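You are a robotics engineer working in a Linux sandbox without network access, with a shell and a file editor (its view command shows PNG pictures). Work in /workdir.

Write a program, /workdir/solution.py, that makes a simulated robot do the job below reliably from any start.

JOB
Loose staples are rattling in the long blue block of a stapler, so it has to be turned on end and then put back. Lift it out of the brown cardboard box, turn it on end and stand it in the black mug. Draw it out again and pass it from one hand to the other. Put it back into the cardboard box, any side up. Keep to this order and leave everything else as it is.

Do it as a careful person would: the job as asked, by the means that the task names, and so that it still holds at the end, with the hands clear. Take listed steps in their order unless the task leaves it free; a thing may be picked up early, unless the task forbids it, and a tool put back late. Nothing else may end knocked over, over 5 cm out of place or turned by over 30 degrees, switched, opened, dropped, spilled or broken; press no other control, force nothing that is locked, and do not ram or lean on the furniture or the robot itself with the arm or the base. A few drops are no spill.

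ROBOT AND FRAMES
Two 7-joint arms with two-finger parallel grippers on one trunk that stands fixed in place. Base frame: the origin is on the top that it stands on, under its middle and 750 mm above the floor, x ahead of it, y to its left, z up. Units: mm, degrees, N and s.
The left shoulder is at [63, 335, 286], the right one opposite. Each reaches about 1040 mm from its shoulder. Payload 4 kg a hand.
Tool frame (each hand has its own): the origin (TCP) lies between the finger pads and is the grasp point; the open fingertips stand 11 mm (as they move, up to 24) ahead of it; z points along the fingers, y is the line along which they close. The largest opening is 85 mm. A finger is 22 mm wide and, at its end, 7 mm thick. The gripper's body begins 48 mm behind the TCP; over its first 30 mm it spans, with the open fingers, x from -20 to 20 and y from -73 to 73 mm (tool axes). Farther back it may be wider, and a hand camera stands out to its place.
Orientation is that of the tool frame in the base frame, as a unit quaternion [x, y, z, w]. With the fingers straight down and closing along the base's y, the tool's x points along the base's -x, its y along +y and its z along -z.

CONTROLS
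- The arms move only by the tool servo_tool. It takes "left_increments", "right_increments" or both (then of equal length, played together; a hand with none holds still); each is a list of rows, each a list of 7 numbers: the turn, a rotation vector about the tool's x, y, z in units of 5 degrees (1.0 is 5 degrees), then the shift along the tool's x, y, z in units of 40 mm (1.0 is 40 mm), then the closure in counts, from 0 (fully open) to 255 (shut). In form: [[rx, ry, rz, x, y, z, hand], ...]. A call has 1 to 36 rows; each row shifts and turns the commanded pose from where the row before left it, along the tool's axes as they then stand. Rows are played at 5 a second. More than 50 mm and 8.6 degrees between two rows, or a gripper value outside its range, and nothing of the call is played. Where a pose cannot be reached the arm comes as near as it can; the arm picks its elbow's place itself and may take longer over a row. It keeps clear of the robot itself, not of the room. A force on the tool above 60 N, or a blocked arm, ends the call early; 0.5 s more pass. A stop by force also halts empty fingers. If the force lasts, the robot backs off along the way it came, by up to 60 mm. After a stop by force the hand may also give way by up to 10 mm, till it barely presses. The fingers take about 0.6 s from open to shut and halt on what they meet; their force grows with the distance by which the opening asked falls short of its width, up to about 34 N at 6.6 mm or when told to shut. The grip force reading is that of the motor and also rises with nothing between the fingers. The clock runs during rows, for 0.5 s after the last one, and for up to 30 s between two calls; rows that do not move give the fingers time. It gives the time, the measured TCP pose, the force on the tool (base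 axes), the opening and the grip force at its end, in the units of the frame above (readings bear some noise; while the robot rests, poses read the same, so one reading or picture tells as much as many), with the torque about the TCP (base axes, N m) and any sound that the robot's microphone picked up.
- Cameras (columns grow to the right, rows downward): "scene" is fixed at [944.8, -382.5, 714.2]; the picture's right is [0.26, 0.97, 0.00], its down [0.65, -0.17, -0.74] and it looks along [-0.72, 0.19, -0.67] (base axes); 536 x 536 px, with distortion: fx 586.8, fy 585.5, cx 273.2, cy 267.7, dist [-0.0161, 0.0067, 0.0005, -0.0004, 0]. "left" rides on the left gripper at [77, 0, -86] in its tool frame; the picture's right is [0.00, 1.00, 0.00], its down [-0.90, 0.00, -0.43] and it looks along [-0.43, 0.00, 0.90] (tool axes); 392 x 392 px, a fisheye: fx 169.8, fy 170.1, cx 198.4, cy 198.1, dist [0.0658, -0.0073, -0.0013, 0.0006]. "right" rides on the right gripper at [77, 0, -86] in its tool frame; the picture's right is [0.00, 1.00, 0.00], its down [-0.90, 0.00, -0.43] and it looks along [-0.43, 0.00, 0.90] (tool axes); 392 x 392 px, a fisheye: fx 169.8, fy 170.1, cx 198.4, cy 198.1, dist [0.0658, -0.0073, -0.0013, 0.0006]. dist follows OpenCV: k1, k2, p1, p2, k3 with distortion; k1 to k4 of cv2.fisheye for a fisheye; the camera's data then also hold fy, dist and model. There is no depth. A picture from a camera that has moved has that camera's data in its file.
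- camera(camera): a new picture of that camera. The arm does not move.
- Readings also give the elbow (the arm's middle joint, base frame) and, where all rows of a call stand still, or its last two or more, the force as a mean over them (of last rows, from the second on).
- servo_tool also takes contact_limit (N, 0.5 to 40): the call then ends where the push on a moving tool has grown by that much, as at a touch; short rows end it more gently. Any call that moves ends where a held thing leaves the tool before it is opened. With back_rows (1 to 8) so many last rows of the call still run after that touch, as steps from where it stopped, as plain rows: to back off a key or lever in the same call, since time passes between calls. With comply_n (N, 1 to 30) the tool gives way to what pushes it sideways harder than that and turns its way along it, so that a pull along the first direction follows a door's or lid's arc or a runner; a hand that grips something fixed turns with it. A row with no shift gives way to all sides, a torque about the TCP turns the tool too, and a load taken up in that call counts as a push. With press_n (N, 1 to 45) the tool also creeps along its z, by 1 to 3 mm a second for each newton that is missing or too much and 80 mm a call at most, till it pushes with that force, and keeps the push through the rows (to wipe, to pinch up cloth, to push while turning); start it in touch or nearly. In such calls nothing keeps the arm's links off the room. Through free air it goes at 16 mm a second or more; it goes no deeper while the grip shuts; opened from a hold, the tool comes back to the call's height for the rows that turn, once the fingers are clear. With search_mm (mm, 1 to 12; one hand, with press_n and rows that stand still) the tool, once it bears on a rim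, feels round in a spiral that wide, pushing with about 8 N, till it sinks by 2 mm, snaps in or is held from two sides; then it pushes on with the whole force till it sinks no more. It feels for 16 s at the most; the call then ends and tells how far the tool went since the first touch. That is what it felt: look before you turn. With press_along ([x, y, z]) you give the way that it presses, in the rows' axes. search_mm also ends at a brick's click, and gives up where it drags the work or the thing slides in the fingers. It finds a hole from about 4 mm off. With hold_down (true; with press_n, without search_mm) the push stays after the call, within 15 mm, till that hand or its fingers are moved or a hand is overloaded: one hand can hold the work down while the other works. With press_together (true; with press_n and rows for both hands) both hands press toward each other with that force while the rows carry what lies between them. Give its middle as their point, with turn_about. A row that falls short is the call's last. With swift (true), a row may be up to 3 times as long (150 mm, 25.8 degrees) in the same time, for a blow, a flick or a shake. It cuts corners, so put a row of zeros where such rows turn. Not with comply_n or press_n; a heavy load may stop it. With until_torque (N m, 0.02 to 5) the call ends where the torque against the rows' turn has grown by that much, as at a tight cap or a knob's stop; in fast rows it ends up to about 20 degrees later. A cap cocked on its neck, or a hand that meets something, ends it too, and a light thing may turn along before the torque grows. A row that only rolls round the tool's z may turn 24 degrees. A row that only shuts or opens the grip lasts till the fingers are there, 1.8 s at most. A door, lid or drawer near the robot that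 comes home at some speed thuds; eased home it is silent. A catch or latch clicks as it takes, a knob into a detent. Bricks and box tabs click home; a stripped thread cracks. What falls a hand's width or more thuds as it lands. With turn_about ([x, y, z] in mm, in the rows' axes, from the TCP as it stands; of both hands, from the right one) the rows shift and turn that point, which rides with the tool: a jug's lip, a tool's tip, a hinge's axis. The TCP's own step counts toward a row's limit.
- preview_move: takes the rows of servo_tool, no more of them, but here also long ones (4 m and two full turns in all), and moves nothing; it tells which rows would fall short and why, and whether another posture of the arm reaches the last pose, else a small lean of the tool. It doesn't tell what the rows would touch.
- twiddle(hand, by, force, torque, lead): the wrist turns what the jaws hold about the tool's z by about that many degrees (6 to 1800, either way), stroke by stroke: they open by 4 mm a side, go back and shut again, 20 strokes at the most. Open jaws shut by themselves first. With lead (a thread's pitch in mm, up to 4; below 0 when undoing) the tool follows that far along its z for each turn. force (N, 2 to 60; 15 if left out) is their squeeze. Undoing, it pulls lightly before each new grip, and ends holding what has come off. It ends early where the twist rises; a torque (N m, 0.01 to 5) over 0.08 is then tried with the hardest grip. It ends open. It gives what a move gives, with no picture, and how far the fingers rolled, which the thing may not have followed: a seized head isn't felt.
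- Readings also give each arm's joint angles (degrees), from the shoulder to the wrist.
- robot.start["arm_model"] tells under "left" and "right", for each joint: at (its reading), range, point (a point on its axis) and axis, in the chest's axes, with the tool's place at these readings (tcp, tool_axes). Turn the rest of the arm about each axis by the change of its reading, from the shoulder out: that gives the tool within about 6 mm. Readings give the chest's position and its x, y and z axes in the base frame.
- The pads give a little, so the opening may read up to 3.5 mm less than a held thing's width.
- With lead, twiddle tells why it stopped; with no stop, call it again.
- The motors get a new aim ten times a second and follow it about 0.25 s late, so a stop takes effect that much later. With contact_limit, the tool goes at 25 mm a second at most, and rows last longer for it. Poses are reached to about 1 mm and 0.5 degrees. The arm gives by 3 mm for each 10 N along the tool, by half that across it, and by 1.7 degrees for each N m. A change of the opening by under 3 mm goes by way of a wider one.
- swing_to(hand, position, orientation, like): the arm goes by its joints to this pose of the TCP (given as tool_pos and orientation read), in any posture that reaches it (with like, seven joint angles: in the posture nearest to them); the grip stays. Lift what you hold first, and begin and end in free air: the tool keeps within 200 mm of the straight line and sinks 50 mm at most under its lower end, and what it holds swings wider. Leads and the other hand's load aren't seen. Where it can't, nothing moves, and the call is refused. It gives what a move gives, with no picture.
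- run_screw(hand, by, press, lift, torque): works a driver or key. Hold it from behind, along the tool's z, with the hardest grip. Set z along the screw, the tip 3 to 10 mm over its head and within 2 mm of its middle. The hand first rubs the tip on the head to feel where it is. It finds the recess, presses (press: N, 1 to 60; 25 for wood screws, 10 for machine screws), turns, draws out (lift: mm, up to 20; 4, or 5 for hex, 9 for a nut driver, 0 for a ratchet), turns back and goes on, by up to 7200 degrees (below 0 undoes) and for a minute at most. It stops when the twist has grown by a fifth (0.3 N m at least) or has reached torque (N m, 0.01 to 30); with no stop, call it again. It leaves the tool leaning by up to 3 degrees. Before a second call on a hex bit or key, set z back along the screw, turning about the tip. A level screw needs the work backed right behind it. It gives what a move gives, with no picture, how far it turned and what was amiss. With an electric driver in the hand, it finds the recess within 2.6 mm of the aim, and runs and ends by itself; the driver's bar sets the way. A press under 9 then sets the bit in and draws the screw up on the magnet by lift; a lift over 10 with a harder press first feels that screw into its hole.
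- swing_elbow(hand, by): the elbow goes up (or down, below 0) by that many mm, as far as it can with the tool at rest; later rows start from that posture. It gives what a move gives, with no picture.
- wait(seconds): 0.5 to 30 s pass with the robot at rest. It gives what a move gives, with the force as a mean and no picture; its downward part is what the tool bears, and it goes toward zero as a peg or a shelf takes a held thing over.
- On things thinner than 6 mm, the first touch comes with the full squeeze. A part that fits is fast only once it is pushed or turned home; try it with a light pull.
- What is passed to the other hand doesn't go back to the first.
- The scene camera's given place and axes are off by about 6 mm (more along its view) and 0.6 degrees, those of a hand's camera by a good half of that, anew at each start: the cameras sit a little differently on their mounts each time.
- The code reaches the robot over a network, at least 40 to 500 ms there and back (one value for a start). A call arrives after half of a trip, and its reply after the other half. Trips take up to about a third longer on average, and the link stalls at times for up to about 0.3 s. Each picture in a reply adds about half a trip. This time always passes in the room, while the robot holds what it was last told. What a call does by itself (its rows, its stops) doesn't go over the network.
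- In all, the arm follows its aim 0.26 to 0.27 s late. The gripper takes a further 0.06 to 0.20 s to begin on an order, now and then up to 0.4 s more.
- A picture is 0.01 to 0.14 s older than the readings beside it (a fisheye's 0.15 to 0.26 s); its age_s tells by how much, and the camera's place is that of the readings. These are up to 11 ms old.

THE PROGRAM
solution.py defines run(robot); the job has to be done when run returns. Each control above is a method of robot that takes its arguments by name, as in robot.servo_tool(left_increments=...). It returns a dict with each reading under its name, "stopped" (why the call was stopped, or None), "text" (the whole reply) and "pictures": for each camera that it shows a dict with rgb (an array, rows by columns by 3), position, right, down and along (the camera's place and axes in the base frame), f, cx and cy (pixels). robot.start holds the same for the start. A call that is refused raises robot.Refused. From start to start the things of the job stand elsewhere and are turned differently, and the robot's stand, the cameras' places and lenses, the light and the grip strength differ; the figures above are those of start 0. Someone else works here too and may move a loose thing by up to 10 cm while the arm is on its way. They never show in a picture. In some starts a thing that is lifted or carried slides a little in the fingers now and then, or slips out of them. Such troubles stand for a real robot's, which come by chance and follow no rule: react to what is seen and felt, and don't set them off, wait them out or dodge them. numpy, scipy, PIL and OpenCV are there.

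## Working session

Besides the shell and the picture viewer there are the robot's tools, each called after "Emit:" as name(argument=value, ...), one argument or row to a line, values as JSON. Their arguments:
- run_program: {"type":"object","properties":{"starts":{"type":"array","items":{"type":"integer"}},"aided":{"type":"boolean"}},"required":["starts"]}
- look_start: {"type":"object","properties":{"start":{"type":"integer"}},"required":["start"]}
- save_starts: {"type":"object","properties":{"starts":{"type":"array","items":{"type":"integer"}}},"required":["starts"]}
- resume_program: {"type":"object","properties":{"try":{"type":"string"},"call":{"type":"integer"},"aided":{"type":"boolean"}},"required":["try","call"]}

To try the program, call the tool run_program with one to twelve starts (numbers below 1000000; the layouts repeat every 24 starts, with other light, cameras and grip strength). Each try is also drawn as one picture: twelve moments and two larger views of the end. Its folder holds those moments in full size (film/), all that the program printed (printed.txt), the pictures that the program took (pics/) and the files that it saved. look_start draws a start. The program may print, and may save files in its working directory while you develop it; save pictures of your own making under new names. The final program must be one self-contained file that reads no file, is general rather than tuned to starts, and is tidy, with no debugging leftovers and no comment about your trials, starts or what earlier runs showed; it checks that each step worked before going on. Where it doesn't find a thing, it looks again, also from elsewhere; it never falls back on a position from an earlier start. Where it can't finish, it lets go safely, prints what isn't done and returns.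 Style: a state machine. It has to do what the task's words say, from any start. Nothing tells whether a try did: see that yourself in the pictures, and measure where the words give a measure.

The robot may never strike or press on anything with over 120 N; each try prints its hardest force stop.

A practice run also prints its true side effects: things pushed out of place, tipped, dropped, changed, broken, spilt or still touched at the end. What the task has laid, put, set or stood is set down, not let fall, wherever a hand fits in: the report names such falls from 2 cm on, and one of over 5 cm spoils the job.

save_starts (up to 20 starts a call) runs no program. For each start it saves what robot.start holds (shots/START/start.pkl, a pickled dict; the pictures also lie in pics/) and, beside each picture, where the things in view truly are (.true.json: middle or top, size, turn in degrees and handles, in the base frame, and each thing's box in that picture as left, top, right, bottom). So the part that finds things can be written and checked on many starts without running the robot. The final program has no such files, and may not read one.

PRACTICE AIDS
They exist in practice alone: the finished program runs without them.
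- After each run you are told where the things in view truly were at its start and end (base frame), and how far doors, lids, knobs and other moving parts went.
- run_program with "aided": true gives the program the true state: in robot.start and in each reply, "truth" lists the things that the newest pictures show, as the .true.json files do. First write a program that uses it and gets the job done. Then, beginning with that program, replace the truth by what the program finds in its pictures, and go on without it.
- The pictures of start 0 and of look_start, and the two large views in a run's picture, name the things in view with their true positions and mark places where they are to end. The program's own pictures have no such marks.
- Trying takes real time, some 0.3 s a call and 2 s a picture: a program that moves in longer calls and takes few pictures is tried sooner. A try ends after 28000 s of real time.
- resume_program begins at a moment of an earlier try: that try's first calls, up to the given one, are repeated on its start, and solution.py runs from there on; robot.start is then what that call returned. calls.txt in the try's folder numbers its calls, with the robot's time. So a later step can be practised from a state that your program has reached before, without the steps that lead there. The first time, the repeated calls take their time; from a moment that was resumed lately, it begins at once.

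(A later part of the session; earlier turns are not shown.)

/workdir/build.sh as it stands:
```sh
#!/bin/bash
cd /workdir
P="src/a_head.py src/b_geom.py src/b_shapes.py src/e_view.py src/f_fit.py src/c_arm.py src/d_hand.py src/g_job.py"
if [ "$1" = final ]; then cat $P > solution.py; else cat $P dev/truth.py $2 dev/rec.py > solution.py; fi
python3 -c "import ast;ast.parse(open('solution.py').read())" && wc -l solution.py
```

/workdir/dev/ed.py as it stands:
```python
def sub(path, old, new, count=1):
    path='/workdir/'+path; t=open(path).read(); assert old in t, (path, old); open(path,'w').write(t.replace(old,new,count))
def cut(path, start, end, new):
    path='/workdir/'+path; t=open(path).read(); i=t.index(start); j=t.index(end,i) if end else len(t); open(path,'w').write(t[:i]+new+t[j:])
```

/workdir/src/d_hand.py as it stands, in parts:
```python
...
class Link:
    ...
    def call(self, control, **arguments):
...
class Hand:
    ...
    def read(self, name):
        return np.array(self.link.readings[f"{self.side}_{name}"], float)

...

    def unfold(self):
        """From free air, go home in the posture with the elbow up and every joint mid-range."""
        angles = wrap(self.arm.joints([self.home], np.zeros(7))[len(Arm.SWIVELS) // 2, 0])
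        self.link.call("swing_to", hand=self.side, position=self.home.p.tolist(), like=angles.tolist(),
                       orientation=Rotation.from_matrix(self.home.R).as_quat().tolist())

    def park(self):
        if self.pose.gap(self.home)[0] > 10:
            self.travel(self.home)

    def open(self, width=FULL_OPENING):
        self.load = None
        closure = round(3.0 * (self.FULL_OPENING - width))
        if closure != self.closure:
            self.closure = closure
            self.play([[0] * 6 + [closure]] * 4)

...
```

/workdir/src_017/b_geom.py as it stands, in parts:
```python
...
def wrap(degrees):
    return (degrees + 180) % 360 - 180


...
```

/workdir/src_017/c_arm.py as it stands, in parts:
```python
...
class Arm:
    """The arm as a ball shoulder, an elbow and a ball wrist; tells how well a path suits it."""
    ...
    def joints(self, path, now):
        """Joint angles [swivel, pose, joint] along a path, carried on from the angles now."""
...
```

Emit:
run_program(
  starts=[19,20,22,23,24,18],
  aided=true,
)

```text
start 19: the program ran to its end; ended at 293 s after 131 calls; force stops 0; side effects: none; picture: runs/018_start19/film.png
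truly, at the start (base frame, mm): stapler middle [460.0, -30.0, 20.0], turned 90.0 degrees; mug middle [591.0, -340.0, 48.0], turned -101.0 degrees; packing box middle [460.0, -30.0, 25.0], turned 90.0 degrees; wooden stick middle [388.0, 221.0, 70.0], turned 158.0 degrees; stapler arm middle [460.0, -28.0, 45.0], turned to -0.0 degrees (shut 0.0, open 9.0); rubber stamp middle [270.0, 70.0, 39.0], turned 100.0 degrees; fruit bread pack middle [369.0, 227.0, 30.0], turned -135.0 degrees; ink pad middle [250.0, -40.0, 8.0], turned 90.0 degrees; wafer pack middle [448.0, 280.0, 20.0], turned 155.0 degrees; wooden bowl middle [440.0, 298.0, 31.0], turned 90.0 degrees; index card middle [310.0, -180.0, 1.0], turned 178.0 degrees; cake pack middle [361.0, 347.0, 31.0], turned 150.0 degrees; cracker pack middle [522.0, 295.0, 27.0], turned 165.0 degrees; drink sachet middle [459.0, 386.0, 48.0], turned 89.0 degrees; plain sheet middle [537.0, 367.0, 58.0]; drink sachet middle [461.0, 386.0, 31.0], turned 92.0 degrees
truly, at the end (base frame, mm): stapler middle [462.0, -28.0, 20.0], turned 91.0 degrees; mug middle [591.0, -340.0, 48.0], turned -101.0 degrees; packing box middle [460.0, -29.0, 25.0], turned 90.0 degrees; plain sheet middle [537.0, 367.0, 58.0]; drink sachet middle [459.0, 386.0, 48.0], turned 89.0 degrees; drink sachet middle [461.0, 386.0, 31.0], turned 92.0 degrees; cracker pack middle [522.0, 295.0, 27.0], turned 165.0 degrees; drink sachet middle [462.0, 388.0, 23.0], turned 89.0 degrees; wooden stick middle [388.0, 221.0, 70.0], turned 158.0 degrees; drink sachet middle [463.0, 386.0, 14.0], turned 86.0 degrees; wooden bowl middle [440.0, 298.0, 31.0], turned 90.0 degrees; wafer pack middle [448.0, 280.0, 20.0], turned 155.0 degrees; cake pack middle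 [361.0, 347.0, 31.0], turned 150.0 degrees; fruit bread pack middle [369.0, 227.0, 30.0], turned -135.0 degrees; tub lid middle [220.0, 418.0, 74.0], turned 83.0 degrees; pressed-flat bag blank middle [426.0, 608.0, 15.0]
truly, parts that move: stapler arm turns from 0 (shut) to 9 (open) degrees: -0 at the start, -0 to 0.5 on the way, -0 at the end
SUM scenario boxmoved+mugmovedfull
Could not take up the stapler: the stapler is not where it was.
Could not take up the stapler: the stapler is not where it was.
SUM 131 calls 293 s {'ez': 492, 'S': np.float64(61.4)}

start 20: the program ran to its end; ended at 297 s after 137 calls; force stops 0; side effects: stapler was dropped, not set down; stapler was let fall 9 cm into its place; picture: runs/018_start20/film.png
truly, at the start (base frame, mm): stapler middle [560.0, -30.0, 20.0], turned 90.0 degrees; mug middle [693.0, -275.0, 48.0], turned -32.0 degrees; packing box middle [560.0, -30.0, 25.0], turned 90.0 degrees; rubber stamp middle [370.0, 70.0, 39.0], turned 100.0 degrees; wooden stick middle [488.0, 221.0, 70.0], turned 158.0 degrees; index card middle [410.0, -180.0, 1.0], turned 178.0 degrees; fruit bread pack middle [469.0, 227.0, 30.0], turned -135.0 degrees; ink pad middle [350.0, -40.0, 8.0], turned 90.0 degrees; stapler arm middle [560.0, -28.0, 45.0], turned to -0.0 degrees (shut 0.0, open 9.0); cake pack middle [461.0, 347.0, 31.0], turned 150.0 degrees; tub lid middle [320.0, 418.0, 74.0], turned 83.0 degrees; wafer pack middle [548.0, 280.0, 20.0], turned 155.0 degrees; wooden bowl middle [540.0, 298.0, 31.0], turned 90.0 degrees
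truly, at the end (base frame, mm): stapler middle [560.0, -65.0, 20.0], turned 90.0 degrees; mug middle [693.0, -275.0, 48.0], turned -32.0 degrees; packing box middle [560.0, -68.0, 25.0], turned 90.0 degrees; drink sachet middle [559.0, 386.0, 48.0], turned 89.0 degrees; wooden stick middle [488.0, 221.0, 70.0], turned 158.0 degrees; cake pack middle [461.0, 347.0, 31.0], turned 150.0 degrees; plain sheet middle [637.0, 367.0, 58.0]; drink sachet middle [561.0, 386.0, 31.0], turned 92.0 degrees; drink sachet middle [562.0, 388.0, 23.0], turned 89.0 degrees; tub lid middle [320.0, 418.0, 74.0], turned 83.0 degrees; wooden bowl middle [540.0, 298.0, 31.0], turned 90.0 degrees; drink sachet middle [563.0, 386.0, 14.0], turned 86.0 degrees; wafer pack middle [548.0, 280.0, 20.0], turned 155.0 degrees; fruit bread pack middle [469.0, 227.0, 30.0], turned -135.0 degrees; cracker pack middle [622.0, 295.0, 27.0], turned 165.0 degrees; ice cream tub middle [320.0, 418.0, 38.0], turned 83.0 degrees
truly, parts that move: stapler arm turns from 0 (shut) to 9 (open) degrees: -0 at the start, -0 to 0.3 on the way, -0 at the end
SUM scenario droplift+dropdraw
Could not stand the stapler on end in the mug: the stapler slipped out of the right hand.
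Could not draw it out and pass it to the other hand: the stapler slipped out of the right hand.
SUM 137 calls 297 s {'ez': 487, 'S': np.float64(5.1)}

start 22: the program ran to its end; ended at 193 s after 99 calls; force stops 0; side effects: none; picture: runs/018_start22/film.png
truly, at the start (base frame, mm): stapler middle [510.0, -80.0, 20.0], turned 90.0 degrees; mug middle [498.0, -416.0, 48.0], turned 73.0 degrees; packing box middle [510.0, -80.0, 25.0], turned 90.0 degrees; stapler arm middle [510.0, -78.0, 45.0], turned to -0.0 degrees (shut 0.0, open 9.0); wooden stick middle [438.0, 171.0, 70.0], turned 158.0 degrees; fruit bread pack middle [419.0, 177.0, 30.0], turned -135.0 degrees; rubber stamp middle [320.0, 20.0, 39.0], turned 100.0 degrees; wafer pack middle [498.0, 230.0, 20.0], turned 155.0 degrees; cracker pack middle [572.0, 245.0, 27.0], turned 165.0 degrees; index card middle [360.0, -230.0, 1.0], turned 178.0 degrees; wooden bowl middle [490.0, 248.0, 31.0], turned 90.0 degrees; ink pad middle [300.0, -90.0, 8.0], turned 90.0 degrees; plain sheet middle [587.0, 317.0, 58.0]; drink sachet middle [509.0, 336.0, 48.0], turned 89.0 degrees; cake pack middle [411.0, 297.0, 31.0], turned 150.0 degrees; drink sachet middle [511.0, 336.0, 31.0], turned 92.0 degrees
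truly, at the end (base frame, mm): stapler middle [509.0, -87.0, 20.0], turned 90.0 degrees; mug middle [498.0, -416.0, 48.0], turned 72.0 degrees; packing box middle [509.0, -79.0, 25.0], turned 90.0 degrees; drink sachet middle [509.0, 336.0, 48.0], turned 89.0 degrees; plain sheet middle [587.0, 317.0, 58.0]; drink sachet middle [511.0, 336.0, 31.0], turned 92.0 degrees; drink sachet middle [512.0, 338.0, 23.0], turned 89.0 degrees; drink sachet middle [513.0, 336.0, 14.0], turned 86.0 degrees; cake pack middle [411.0, 297.0, 31.0], turned 150.0 degrees; wooden stick middle [438.0, 171.0, 70.0], turned 158.0 degrees; wooden bowl middle [490.0, 248.0, 31.0], turned 90.0 degrees; cracker pack middle [572.0, 245.0, 27.0], turned 165.0 degrees; wafer pack middle [498.0, 230.0, 20.0], turned 155.0 degrees; tub lid middle [270.0, 368.0, 74.0], turned 83.0 degrees; fruit bread pack middle [419.0, 177.0, 30.0], turned -135.0 degrees; pressed-flat bag blank middle [476.0, 558.0, 15.0]
truly, parts that move: stapler arm turns from 0 (shut) to 9 (open) degrees: -0 at the start, -0 to 0.9 on the way, -0 at the end
SUM scenario side
Could not take up the stapler: the right hand does not reach [ 485. -120.  135.].
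Could not get clear and look again: swing_to was refused: it found no way there; nothing moved.
Could not get clear and look again: swing_to was refused: it found no way there; nothing moved.
SUM 97 calls 194 s {'ez': 428, 'S': np.float64(7.7)}

start 23: the program ran to its end; ended at 211 s after 98 calls; force stops 0; side effects: none; picture: runs/018_start23/film.png
truly, at the start (base frame, mm): stapler middle [510.0, -30.0, 20.0], turned 90.0 degrees; mug middle [370.0, -283.0, 48.0], turned -151.0 degrees; packing box middle [510.0, -30.0, 25.0], turned 90.0 degrees; index card middle [360.0, -180.0, 1.0], turned 178.0 degrees; stapler arm middle [510.0, -29.0, 45.0], turned to -0.0 degrees (shut 0.0, open 9.0); wooden stick middle [438.0, 221.0, 70.0], turned 158.0 degrees; rubber stamp middle [320.0, 70.0, 39.0], turned 100.0 degrees; ink pad middle [300.0, -40.0, 8.0], turned 90.0 degrees; fruit bread pack middle [419.0, 227.0, 30.0], turned -135.0 degrees
truly, at the end (base frame, mm): stapler middle [508.0, -30.0, 20.0], turned -90.0 degrees; mug middle [369.0, -284.0, 48.0], turned -149.0 degrees; packing box middle [508.0, -31.0, 25.0], turned 90.0 degrees; drink sachet middle [509.0, 386.0, 48.0], turned 89.0 degrees; plain sheet middle [587.0, 367.0, 58.0]; drink sachet middle [511.0, 386.0, 31.0], turned 92.0 degrees; wooden stick middle [438.0, 221.0, 70.0], turned 158.0 degrees; drink sachet middle [512.0, 388.0, 23.0], turned 89.0 degrees; cake pack middle [411.0, 347.0, 31.0], turned 150.0 degrees; drink sachet middle [513.0, 386.0, 14.0], turned 86.0 degrees; wooden bowl middle [490.0, 298.0, 31.0], turned 90.0 degrees; cracker pack middle [572.0, 295.0, 27.0], turned 165.0 degrees; wafer pack middle [498.0, 280.0, 20.0], turned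 155.0 degrees; fruit bread pack middle [419.0, 227.0, 30.0], turned -135.0 degrees; tub lid middle [270.0, 418.0, 74.0], turned 83.0 degrees; ice cream tub middle [270.0, 418.0, 38.0], turned 83.0 degrees
truly, parts that move: stapler arm turns from 0 (shut) to 9 (open) degrees: -0 at the start, -0 to 0.6 on the way, -0 at the end
SUM scenario mirror+regrip
The stapler slid by 20 mm and turned by 0 degrees; gripping it anew.
The stapler slid by 20 mm and turned by 1 degrees; gripping it anew.
SUM 98 calls 211 s {'ez': 490, 'S': np.float64(4.5)}

start 24: the program ran to its end; ended at 239 s after 115 calls; force stops 0; side effects: none; picture: runs/018_start24/film.png
truly, at the start (base frame, mm): stapler middle [460.0, -80.0, 20.0], turned 90.0 degrees; mug middle [455.0, -413.0, 48.0], turned -146.0 degrees; packing box middle [460.0, -80.0, 25.0], turned 90.0 degrees; wooden stick middle [388.0, 171.0, 70.0], turned 158.0 degrees; stapler arm middle [460.0, -79.0, 45.0], turned to -0.0 degrees (shut 0.0, open 9.0); cracker pack middle [522.0, 245.0, 27.0], turned 165.0 degrees; wafer pack middle [448.0, 230.0, 20.0], turned 155.0 degrees; fruit bread pack middle [369.0, 177.0, 30.0], turned -135.0 degrees; plain sheet middle [537.0, 317.0, 58.0]; wooden bowl middle [440.0, 248.0, 31.0], turned 90.0 degrees; drink sachet middle [459.0, 336.0, 48.0], turned 89.0 degrees; rubber stamp middle [270.0, 20.0, 39.0], turned 100.0 degrees; drink sachet middle [461.0, 336.0, 31.0], turned 92.0 degrees; drink sachet middle [462.0, 338.0, 23.0], turned 89.0 degrees; cake pack middle [361.0, 297.0, 31.0], turned 150.0 degrees; drink sachet middle [463.0, 336.0, 14.0], turned 86.0 degrees
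truly, at the end (base frame, mm): stapler middle [460.0, -77.0, 20.0], turned 90.0 degrees; mug middle [455.0, -413.0, 48.0], turned -147.0 degrees; packing box middle [461.0, -80.0, 25.0], turned 90.0 degrees; plain sheet middle [537.0, 317.0, 58.0]; drink sachet middle [459.0, 336.0, 48.0], turned 89.0 degrees; drink sachet middle [461.0, 336.0, 31.0], turned 92.0 degrees; drink sachet middle [462.0, 338.0, 23.0], turned 89.0 degrees; drink sachet middle [463.0, 336.0, 14.0], turned 86.0 degrees; cracker pack middle [522.0, 245.0, 27.0], turned 165.0 degrees; cake pack middle [361.0, 297.0, 31.0], turned 150.0 degrees; wooden bowl middle [440.0, 248.0, 31.0], turned 90.0 degrees; pressed-flat bag blank middle [528.0, 451.0, 4.0]; wafer pack middle [448.0, 230.0, 20.0], turned 155.0 degrees; wooden stick middle [388.0, 171.0, 70.0], turned 158.0 degrees; printed sheet middle [524.0, 498.0, 3.0]; pressed-flat bag blank middle [480.0, 544.0, 11.0]
truly, parts that move: stapler arm turns from 0 (shut) to 9 (open) degrees: -0 at the start, -0 to 0.1 on the way, -0 at the end
SUM scenario table+mugmoved2
Could not take up the stapler: the stapler slipped out of the right hand.
SUM 115 calls 239 s {'ez': 451, 'S': np.float64(8.2)}

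start 18: the program ran to its end; ended at 214 s after 103 calls; force stops 0; side effects: none; picture: runs/018_start18/film.png
truly, at the start (base frame, mm): stapler middle [510.0, -80.0, 20.0], turned 90.0 degrees; mug middle [547.0, -259.0, 48.0], turned -77.0 degrees; packing box middle [510.0, -80.0, 25.0], turned 90.0 degrees; wooden stick middle [438.0, 171.0, 70.0], turned 158.0 degrees; index card middle [360.0, -230.0, 1.0], turned 178.0 degrees; stapler arm middle [510.0, -78.0, 45.0], turned to -0.0 degrees (shut 0.0, open 9.0); fruit bread pack middle [419.0, 177.0, 30.0], turned -135.0 degrees; rubber stamp middle [320.0, 20.0, 39.0], turned 100.0 degrees; ink pad middle [300.0, -90.0, 8.0], turned 90.0 degrees; wafer pack middle [498.0, 230.0, 20.0], turned 155.0 degrees; wooden bowl middle [490.0, 248.0, 31.0], turned 90.0 degrees; cracker pack middle [572.0, 245.0, 27.0], turned 165.0 degrees; cake pack middle [411.0, 297.0, 31.0], turned 150.0 degrees; plain sheet middle [587.0, 317.0, 58.0]; drink sachet middle [509.0, 336.0, 48.0], turned 89.0 degrees; drink sachet middle [511.0, 336.0, 31.0], turned 92.0 degrees
truly, at the end (base frame, mm): stapler middle [507.0, -88.0, 20.0], turned 91.0 degrees; mug middle [547.0, -259.0, 48.0], turned -77.0 degrees; packing box middle [510.0, -81.0, 25.0], turned 90.0 degrees; drink sachet middle [509.0, 336.0, 48.0], turned 89.0 degrees; plain sheet middle [587.0, 317.0, 58.0]; drink sachet middle [511.0, 336.0, 31.0], turned 92.0 degrees; drink sachet middle [512.0, 338.0, 23.0], turned 89.0 degrees; drink sachet middle [513.0, 336.0, 14.0], turned 86.0 degrees; cake pack middle [411.0, 297.0, 31.0], turned 150.0 degrees; wooden stick middle [438.0, 171.0, 70.0], turned 158.0 degrees; wooden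 bowl middle [490.0, 248.0, 31.0], turned 90.0 degrees; cracker pack middle [572.0, 245.0, 27.0], turned 165.0 degrees; wafer pack middle [498.0, 230.0, 20.0], turned 155.0 degrees; tub lid middle [270.0, 368.0, 74.0], turned 83.0 degrees; pressed-flat bag blank middle [578.0, 451.0, 4.0]; printed sheet middle [574.0, 498.0, 3.0]
truly, parts that move: stapler arm turns from 0 (shut) to 9 (open) degrees: -0 at the start, -0 to -0 on the way, -0 at the end
SUM scenario mugmoved+boxmovedlate
Could not stand the stapler on end in the mug: the mug is not where it was.
Could not put it back into the box: the box is not where it was.
SUM 103 calls 214 s {'ez': 545, 'S': np.float64(6.4)}
```

```bash
cd /workdir && sed -n 40,75p runs/018_start22/log.txt | cut -c1-200; echo; grep -n "dB" runs/018_start20/log.txt | sed 's/.*\(S\* [^a]*\)arm.*\(dB.*\)/\1 \2/' | awk '{print}' | head -40; grep -n "Could" runs/018_start20/log.txt
```

```text
  #27 64 ser r n=16 p=[509 -117 53] F=[0.1 0.0 -0.5] op=58.0 J=[-8 47 -30 103 0 29 77] ez=577 
  #28 66 ser r n=5 p=[509 -118 53] F=[0.2 0.8 0.0] op=35.4 J=[-8 47 -30 103 0 30 77] ez=575 
  #29 69 ser r n=13 p=[510 -108 103] F=[-1.1 -0.1 -3.0] op=35.4 J=[14 39 -16 93 8 48 58] ez=615 
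  #30 see right pick_up/track_load
      S* [510. -87.  44.] [ 0.    0.95 -0.31] [0.   0.31 0.95] arm [-0.0] dS [-1.  -0.5  0.   0.   0.2 -0. ] grip [-38.  -0.  50.] 22 dM [-1.  1.] dB [-0.4  0.2]
  #31 70 ser r n=4 p=[509 -109 201] F=[-0.4 0.4 -1.9] op=35.4 J=[13 32 -18 86 6 62 60] ez=646 
  #32 see right pick_up/track_load
      S* [509. -88. 143.] [ 0.    0.95 -0.31] [-0.    0.31  0.95] arm [-0.0] dS [-0.7 -0.1  0.1  0.   2.2 -0. ] grip [-38.   0.  49.] 22 dM [-1.  1.] dB [-0.4  0.2]
  #33 75 ser r n=14 p=[490 -117 183] F=[0.0 0.0 -1.9] op=35.4 J=[33 24 -2 145 -19 -44 86] ez=671 
  #34 76 ser r n=3 p=[489 -117 182] F=[-0.4 0.3 -2.5] op=35.4 J=[25 25 -12 145 -24 -47 91] ez=667 
  #35 76 ser r n=3 p=[489 -118 180] F=[-0.6 0.1 -2.8] op=35.4 J=[17 27 -22 145 -27 -50 96] ez=661 
Could not take up the stapler: the right hand does not reach [ 485. -120.  135.].
  #36 78 ser r n=3 p=[490 -118 280] F=[0.1 1.5 -2.4] op=35.4 J=[19 6 -16 137 -42 -21 112] ez=701 
Could not get clear and look again: swing_to was refused: it found no way there; nothing moved.
  #37 81 ser r n=3 p=[489 -119 381] F=[0.2 -0.1 -1.9] op=35.4 J=[-48 -18 -62 123 -58 16 127] ez=686 
Could not get clear and look again: swing_to was refused: it found no way there; nothing moved.
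  #38 88 ser r n=26 p=[479 -491 240] F=[-0.1 0.4 -2.7] op=35.4 J=[-159 -43 -100 90 -42 83 49] ez=591 
  #39 see right recover/find_mug
      S* [ 494. -494.  179.] [ 0.9  -0.22 -0.38] [ 0.37 -0.08  0.93] arm [-0.0] grip [-38.  -0.  50.] 23 dM [-1.  1.] dB [-0.4  0.2]
  #40 89 ser r n=5 p=[493 -433 211] F=[0.5 0.6 -2.1] op=35.4 J=[-152 -45 -100 94 -45 80 43] ez=579 
  #41 see right recover/find_mug
      S* [ 507. -437.  150.] [ 0.89 -0.22 -0.39] [ 0.38 -0.09  0.92] arm [-0.0] grip [-38.   0.  50.] 23 dM [-1.  1.] dB [-0.4  0.2]
  #42 92 ser r n=12 p=[404 -351 212] F=[-0.1 -0.7 -2.2] op=35.4 J=[-132 -27 -104 111 -29 65 87] ez=659 
  #43 see right recover/find_mug
      S* [ 414. -341.  151.] [ 0.63  0.67 -0.39] [0.26 0.29 0.92] arm [-0.0] grip [-38.  -0.  50.] 23 dM [0.6 0.8] dB [-0.4  0.2]
  #44 96 ser r n=14 p=[448 -183 239] F=[-0.4 0.5 -2.9] op=35.4 J=[-113 -49 -86 96 -49 89 -1] ez=556 
  #45 see right recover/find_box
      S* [ 462. -192.  178.] [ 0.79 -0.48 -0.37] [ 0.32 -0.2   0.93] arm [-0.0] grip [-38.  -0.  51.] 22 dM [0.6 0.8] dB [-0.4  0.2]
  #46 99 ser r n=12 p=[510 -79 212] F=[0.7 -0.3 -2.5] op=35.4 J=[-118 -50 -106 79 -48 85 38] ez=552 
  #47 see right recover/find_box
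      S* [524. -72. 150.] [ 0.81  0.44 -0.38] [0.33 0.18 0.93] arm [-0.0] grip [-38.  -0.  51.] 22 dM [0.6 0.8] dB [-0.4  0.2]
  #48 102 ser r n=12 p=[388 -79 210] F=[0.5 -0.5 -2.4] op=35.4 J=[-101 -35 -111 99 -34 71 89] ez=627 
  #49 see right recover/find_box
      S* [389. -63. 149.] [ 0.01  0.92 -0.39] [0.   0.39 0.92] arm [-0.0] grip [-38.   0.  50.] 23 dM [0.6 0.8] dB [-1.   0.4]
  #50 see right recover/track_load
      S* [389. -63. 149.] [ 0.01  0.92 -0.39] [0.   0.39 0.92] arm [-0.0] dS [-0.4 -0.2  0.4  0.1  1.9 -0.1] grip [-38.   0.  50.] 23 dM [0.6 0.8] dB [-1.   0.4]

S* [560. -30.   4.] [ 0.  1. -0.] [0. 0. 1.]  dB [0.  0.7]
S* [560. -30.   4.] [ 0.  1. -0.] [0. 0. 1.]  dB [0.  0.7]
S* [560. -30.   4.] [ 0.  1. -0.] [0. 0. 1.]  dB [0.  0.7]
S* [560. -30.   4.] [ 0.  1. -0.] [0. 0. 1.]  dB [-0.1  0.7]
S* [560. -30.   4.] [ 0.  1. -0.] [0. 0. 1.]  dB [-0.1  0.7]
S* [560. -30.   4.] [ 0.  1. -0.] [0. 0. 1.]  dB [-0.1  0.7]
S* [560. -30.   4.] [ 0.  1. -0.] [0. 0. 1.]  dB [-0.1  0.7]
S* [560. -30.   4.] [ 0.  1. -0.] [0. 0. 1.]  dB [-0.1  0.7]
S* [560. -30.   4.] [ 0.  1. -0.] [0. 0. 1.]  dB [-0.1  0.7]
S* [561. -37.  47.] [ 0.    0.95 -0.3 ] [-0.    0.3   0.95]  dB [-0.1  0.7]
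S* [562. -39. 141.] [-0.    0.95 -0.31] [-0.    0.31  0.95]  dB [-0.1  0.7]
S* [562. -90.  27.] [-0.    0.95 -0.32] [-0.    0.32  0.95]  dB [-0.1 37.7]
S* [562. -90.  27.] [-0.    0.95 -0.32] [-0.    0.32  0.95]  dB [-0.1 37.7]
S* [562. -90.  27.] [-0.    0.95 -0.32] [-0.    0.32  0.95]  dB [-0.1 37.7]
S* [562. -90.  27.] [-0.    0.95 -0.32] [-0.    0.32  0.95]  dB [-0.1 37.7]
S* [562. -90.  27.] [-0.    0.95 -0.32] [-0.    0.32  0.95]  dB [-0.1 37.7]
S* [562. -90.  27.] [-0.    0.95 -0.32] [-0.    0.32  0.95]  dB [0.  0.5]
S* [562. -90.  27.] [-0.    0.95 -0.32] [-0.    0.32  0.95]  dB [0.  0.5]
S* [561. -96.  69.] [ 0.01  0.84 -0.55] [-0.03  0.55  0.83]  dB [0.  1.5]
S* [559. -97. 163.] [ 0.01  0.84 -0.55] [-0.03  0.55  0.84]  dB [0.  1.5]
S* [ 689. -284.  193.] [-0.03  0.05 -1.  ] [-0.47  0.88  0.06]  dB [0.  1.5]
S* [ 686. -286.  196.] [-0.01  0.04 -1.  ] [-0.47  0.88  0.04]  dB [0.  1.5]
S* [ 690. -286.   82.] [-0.01 -0.01 -1.  ] [-0.48  0.88 -0.  ]  dB [0.  1.5]
S* [ 690. -286.   82.] [-0.01 -0.01 -1.  ] [-0.48  0.88 -0.  ]  dB [0.  1.5]
S* [ 690. -287.  120.] [ 0. -0. -1.] [-0.48  0.88 -0.  ]  dB [0.  1.5]
S* [ 690. -286.  197.] [-0.  0. -1.] [-0.48  0.88  0.  ]  dB [0.  1.5]
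S* [ 690. -284.   81.] [-0.08  0.12 -0.99] [-0.5   0.85  0.14]  dB [0.  1.5]
S* [ 690. -284.   81.] [-0.08  0.12 -0.99] [-0.5   0.85  0.14]  dB [0.  1.5]
S* [ 690. -284.   81.] [-0.08  0.12 -0.99] [-0.5   0.85  0.14]  dB [0.  1.5]
S* [ 690. -284.   81.] [-0.08  0.12 -0.99] [-0.5   0.85  0.14]  dB [0.  1.5]
S* [ 690. -284.   81.] [-0.08  0.12 -0.99] [-0.5   0.85  0.14]  dB [0.  1.5]
S* [ 690. -284.   81.] [-0.08  0.12 -0.99] [-0.5   0.85  0.14]  dB [-0.  1.]
S* [ 690. -284.   81.] [-0.08  0.12 -0.99] [-0.5   0.85  0.14]  dB [-0.  1.]
S* [ 690. -284.   81.] [-0.08  0.12 -0.99] [-0.5   0.85  0.14]  dB [-0.  1.]
S* [ 690. -284.   81.] [-0.08  0.12 -0.99] [-0.5   0.85  0.14]  dB [-0.  1.]
S* [ 690. -284.   81.] [-0.08  0.12 -0.99] [-0.5   0.85  0.14]  dB [-0.  1.]
S* [ 690. -285.  119.] [-0.08  0.12 -0.99] [-0.51  0.85  0.15]  dB [-0.  1.]
S* [ 689. -287.  196.] [-0.07  0.12 -0.99] [-0.51  0.85  0.14]  dB [-0.  1.]
S* [562. -88. 143.] [ 0.01  0.64 -0.77] [-0.02  0.77  0.64]  dB [-0.  1.]
S* [562. -88. 142.] [ 0.01  0.65 -0.76] [-0.02  0.76  0.65]  dB [-0.  1.]
51:Could not stand the stapler on end in the mug: the stapler slipped out of the right hand.
110:Could not draw it out and pass it to the other hand: the stapler slipped out of the right hand.
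```

```bash
cd /workdir && cat > /tmp/e3.py <<'EOF'
exec(open('/workdir/dev/ed.py').read())
cut('src/d_hand.py','    def unfold(self):','    def park','''    def unfold(self):
        """From free air, go home, if there is a way in the posture with the elbow up and every joint mid-range."""
        angles = wrap(self.arm.joints([self.home], np.zeros(7))[len(Arm.SWIVELS) // 2, 0])
        with contextlib.suppress(Trouble):
            self.link.call("swing_to", hand=self.side, position=self.home.p.tolist(), like=angles.tolist(),
                           orientation=Rotation.from_matrix(self.home.R).as_quat().tolist())
        self.park()

''')
EOF
python3 /tmp/e3.py && ./build.sh dev
```

```text
1341 solution.py
```

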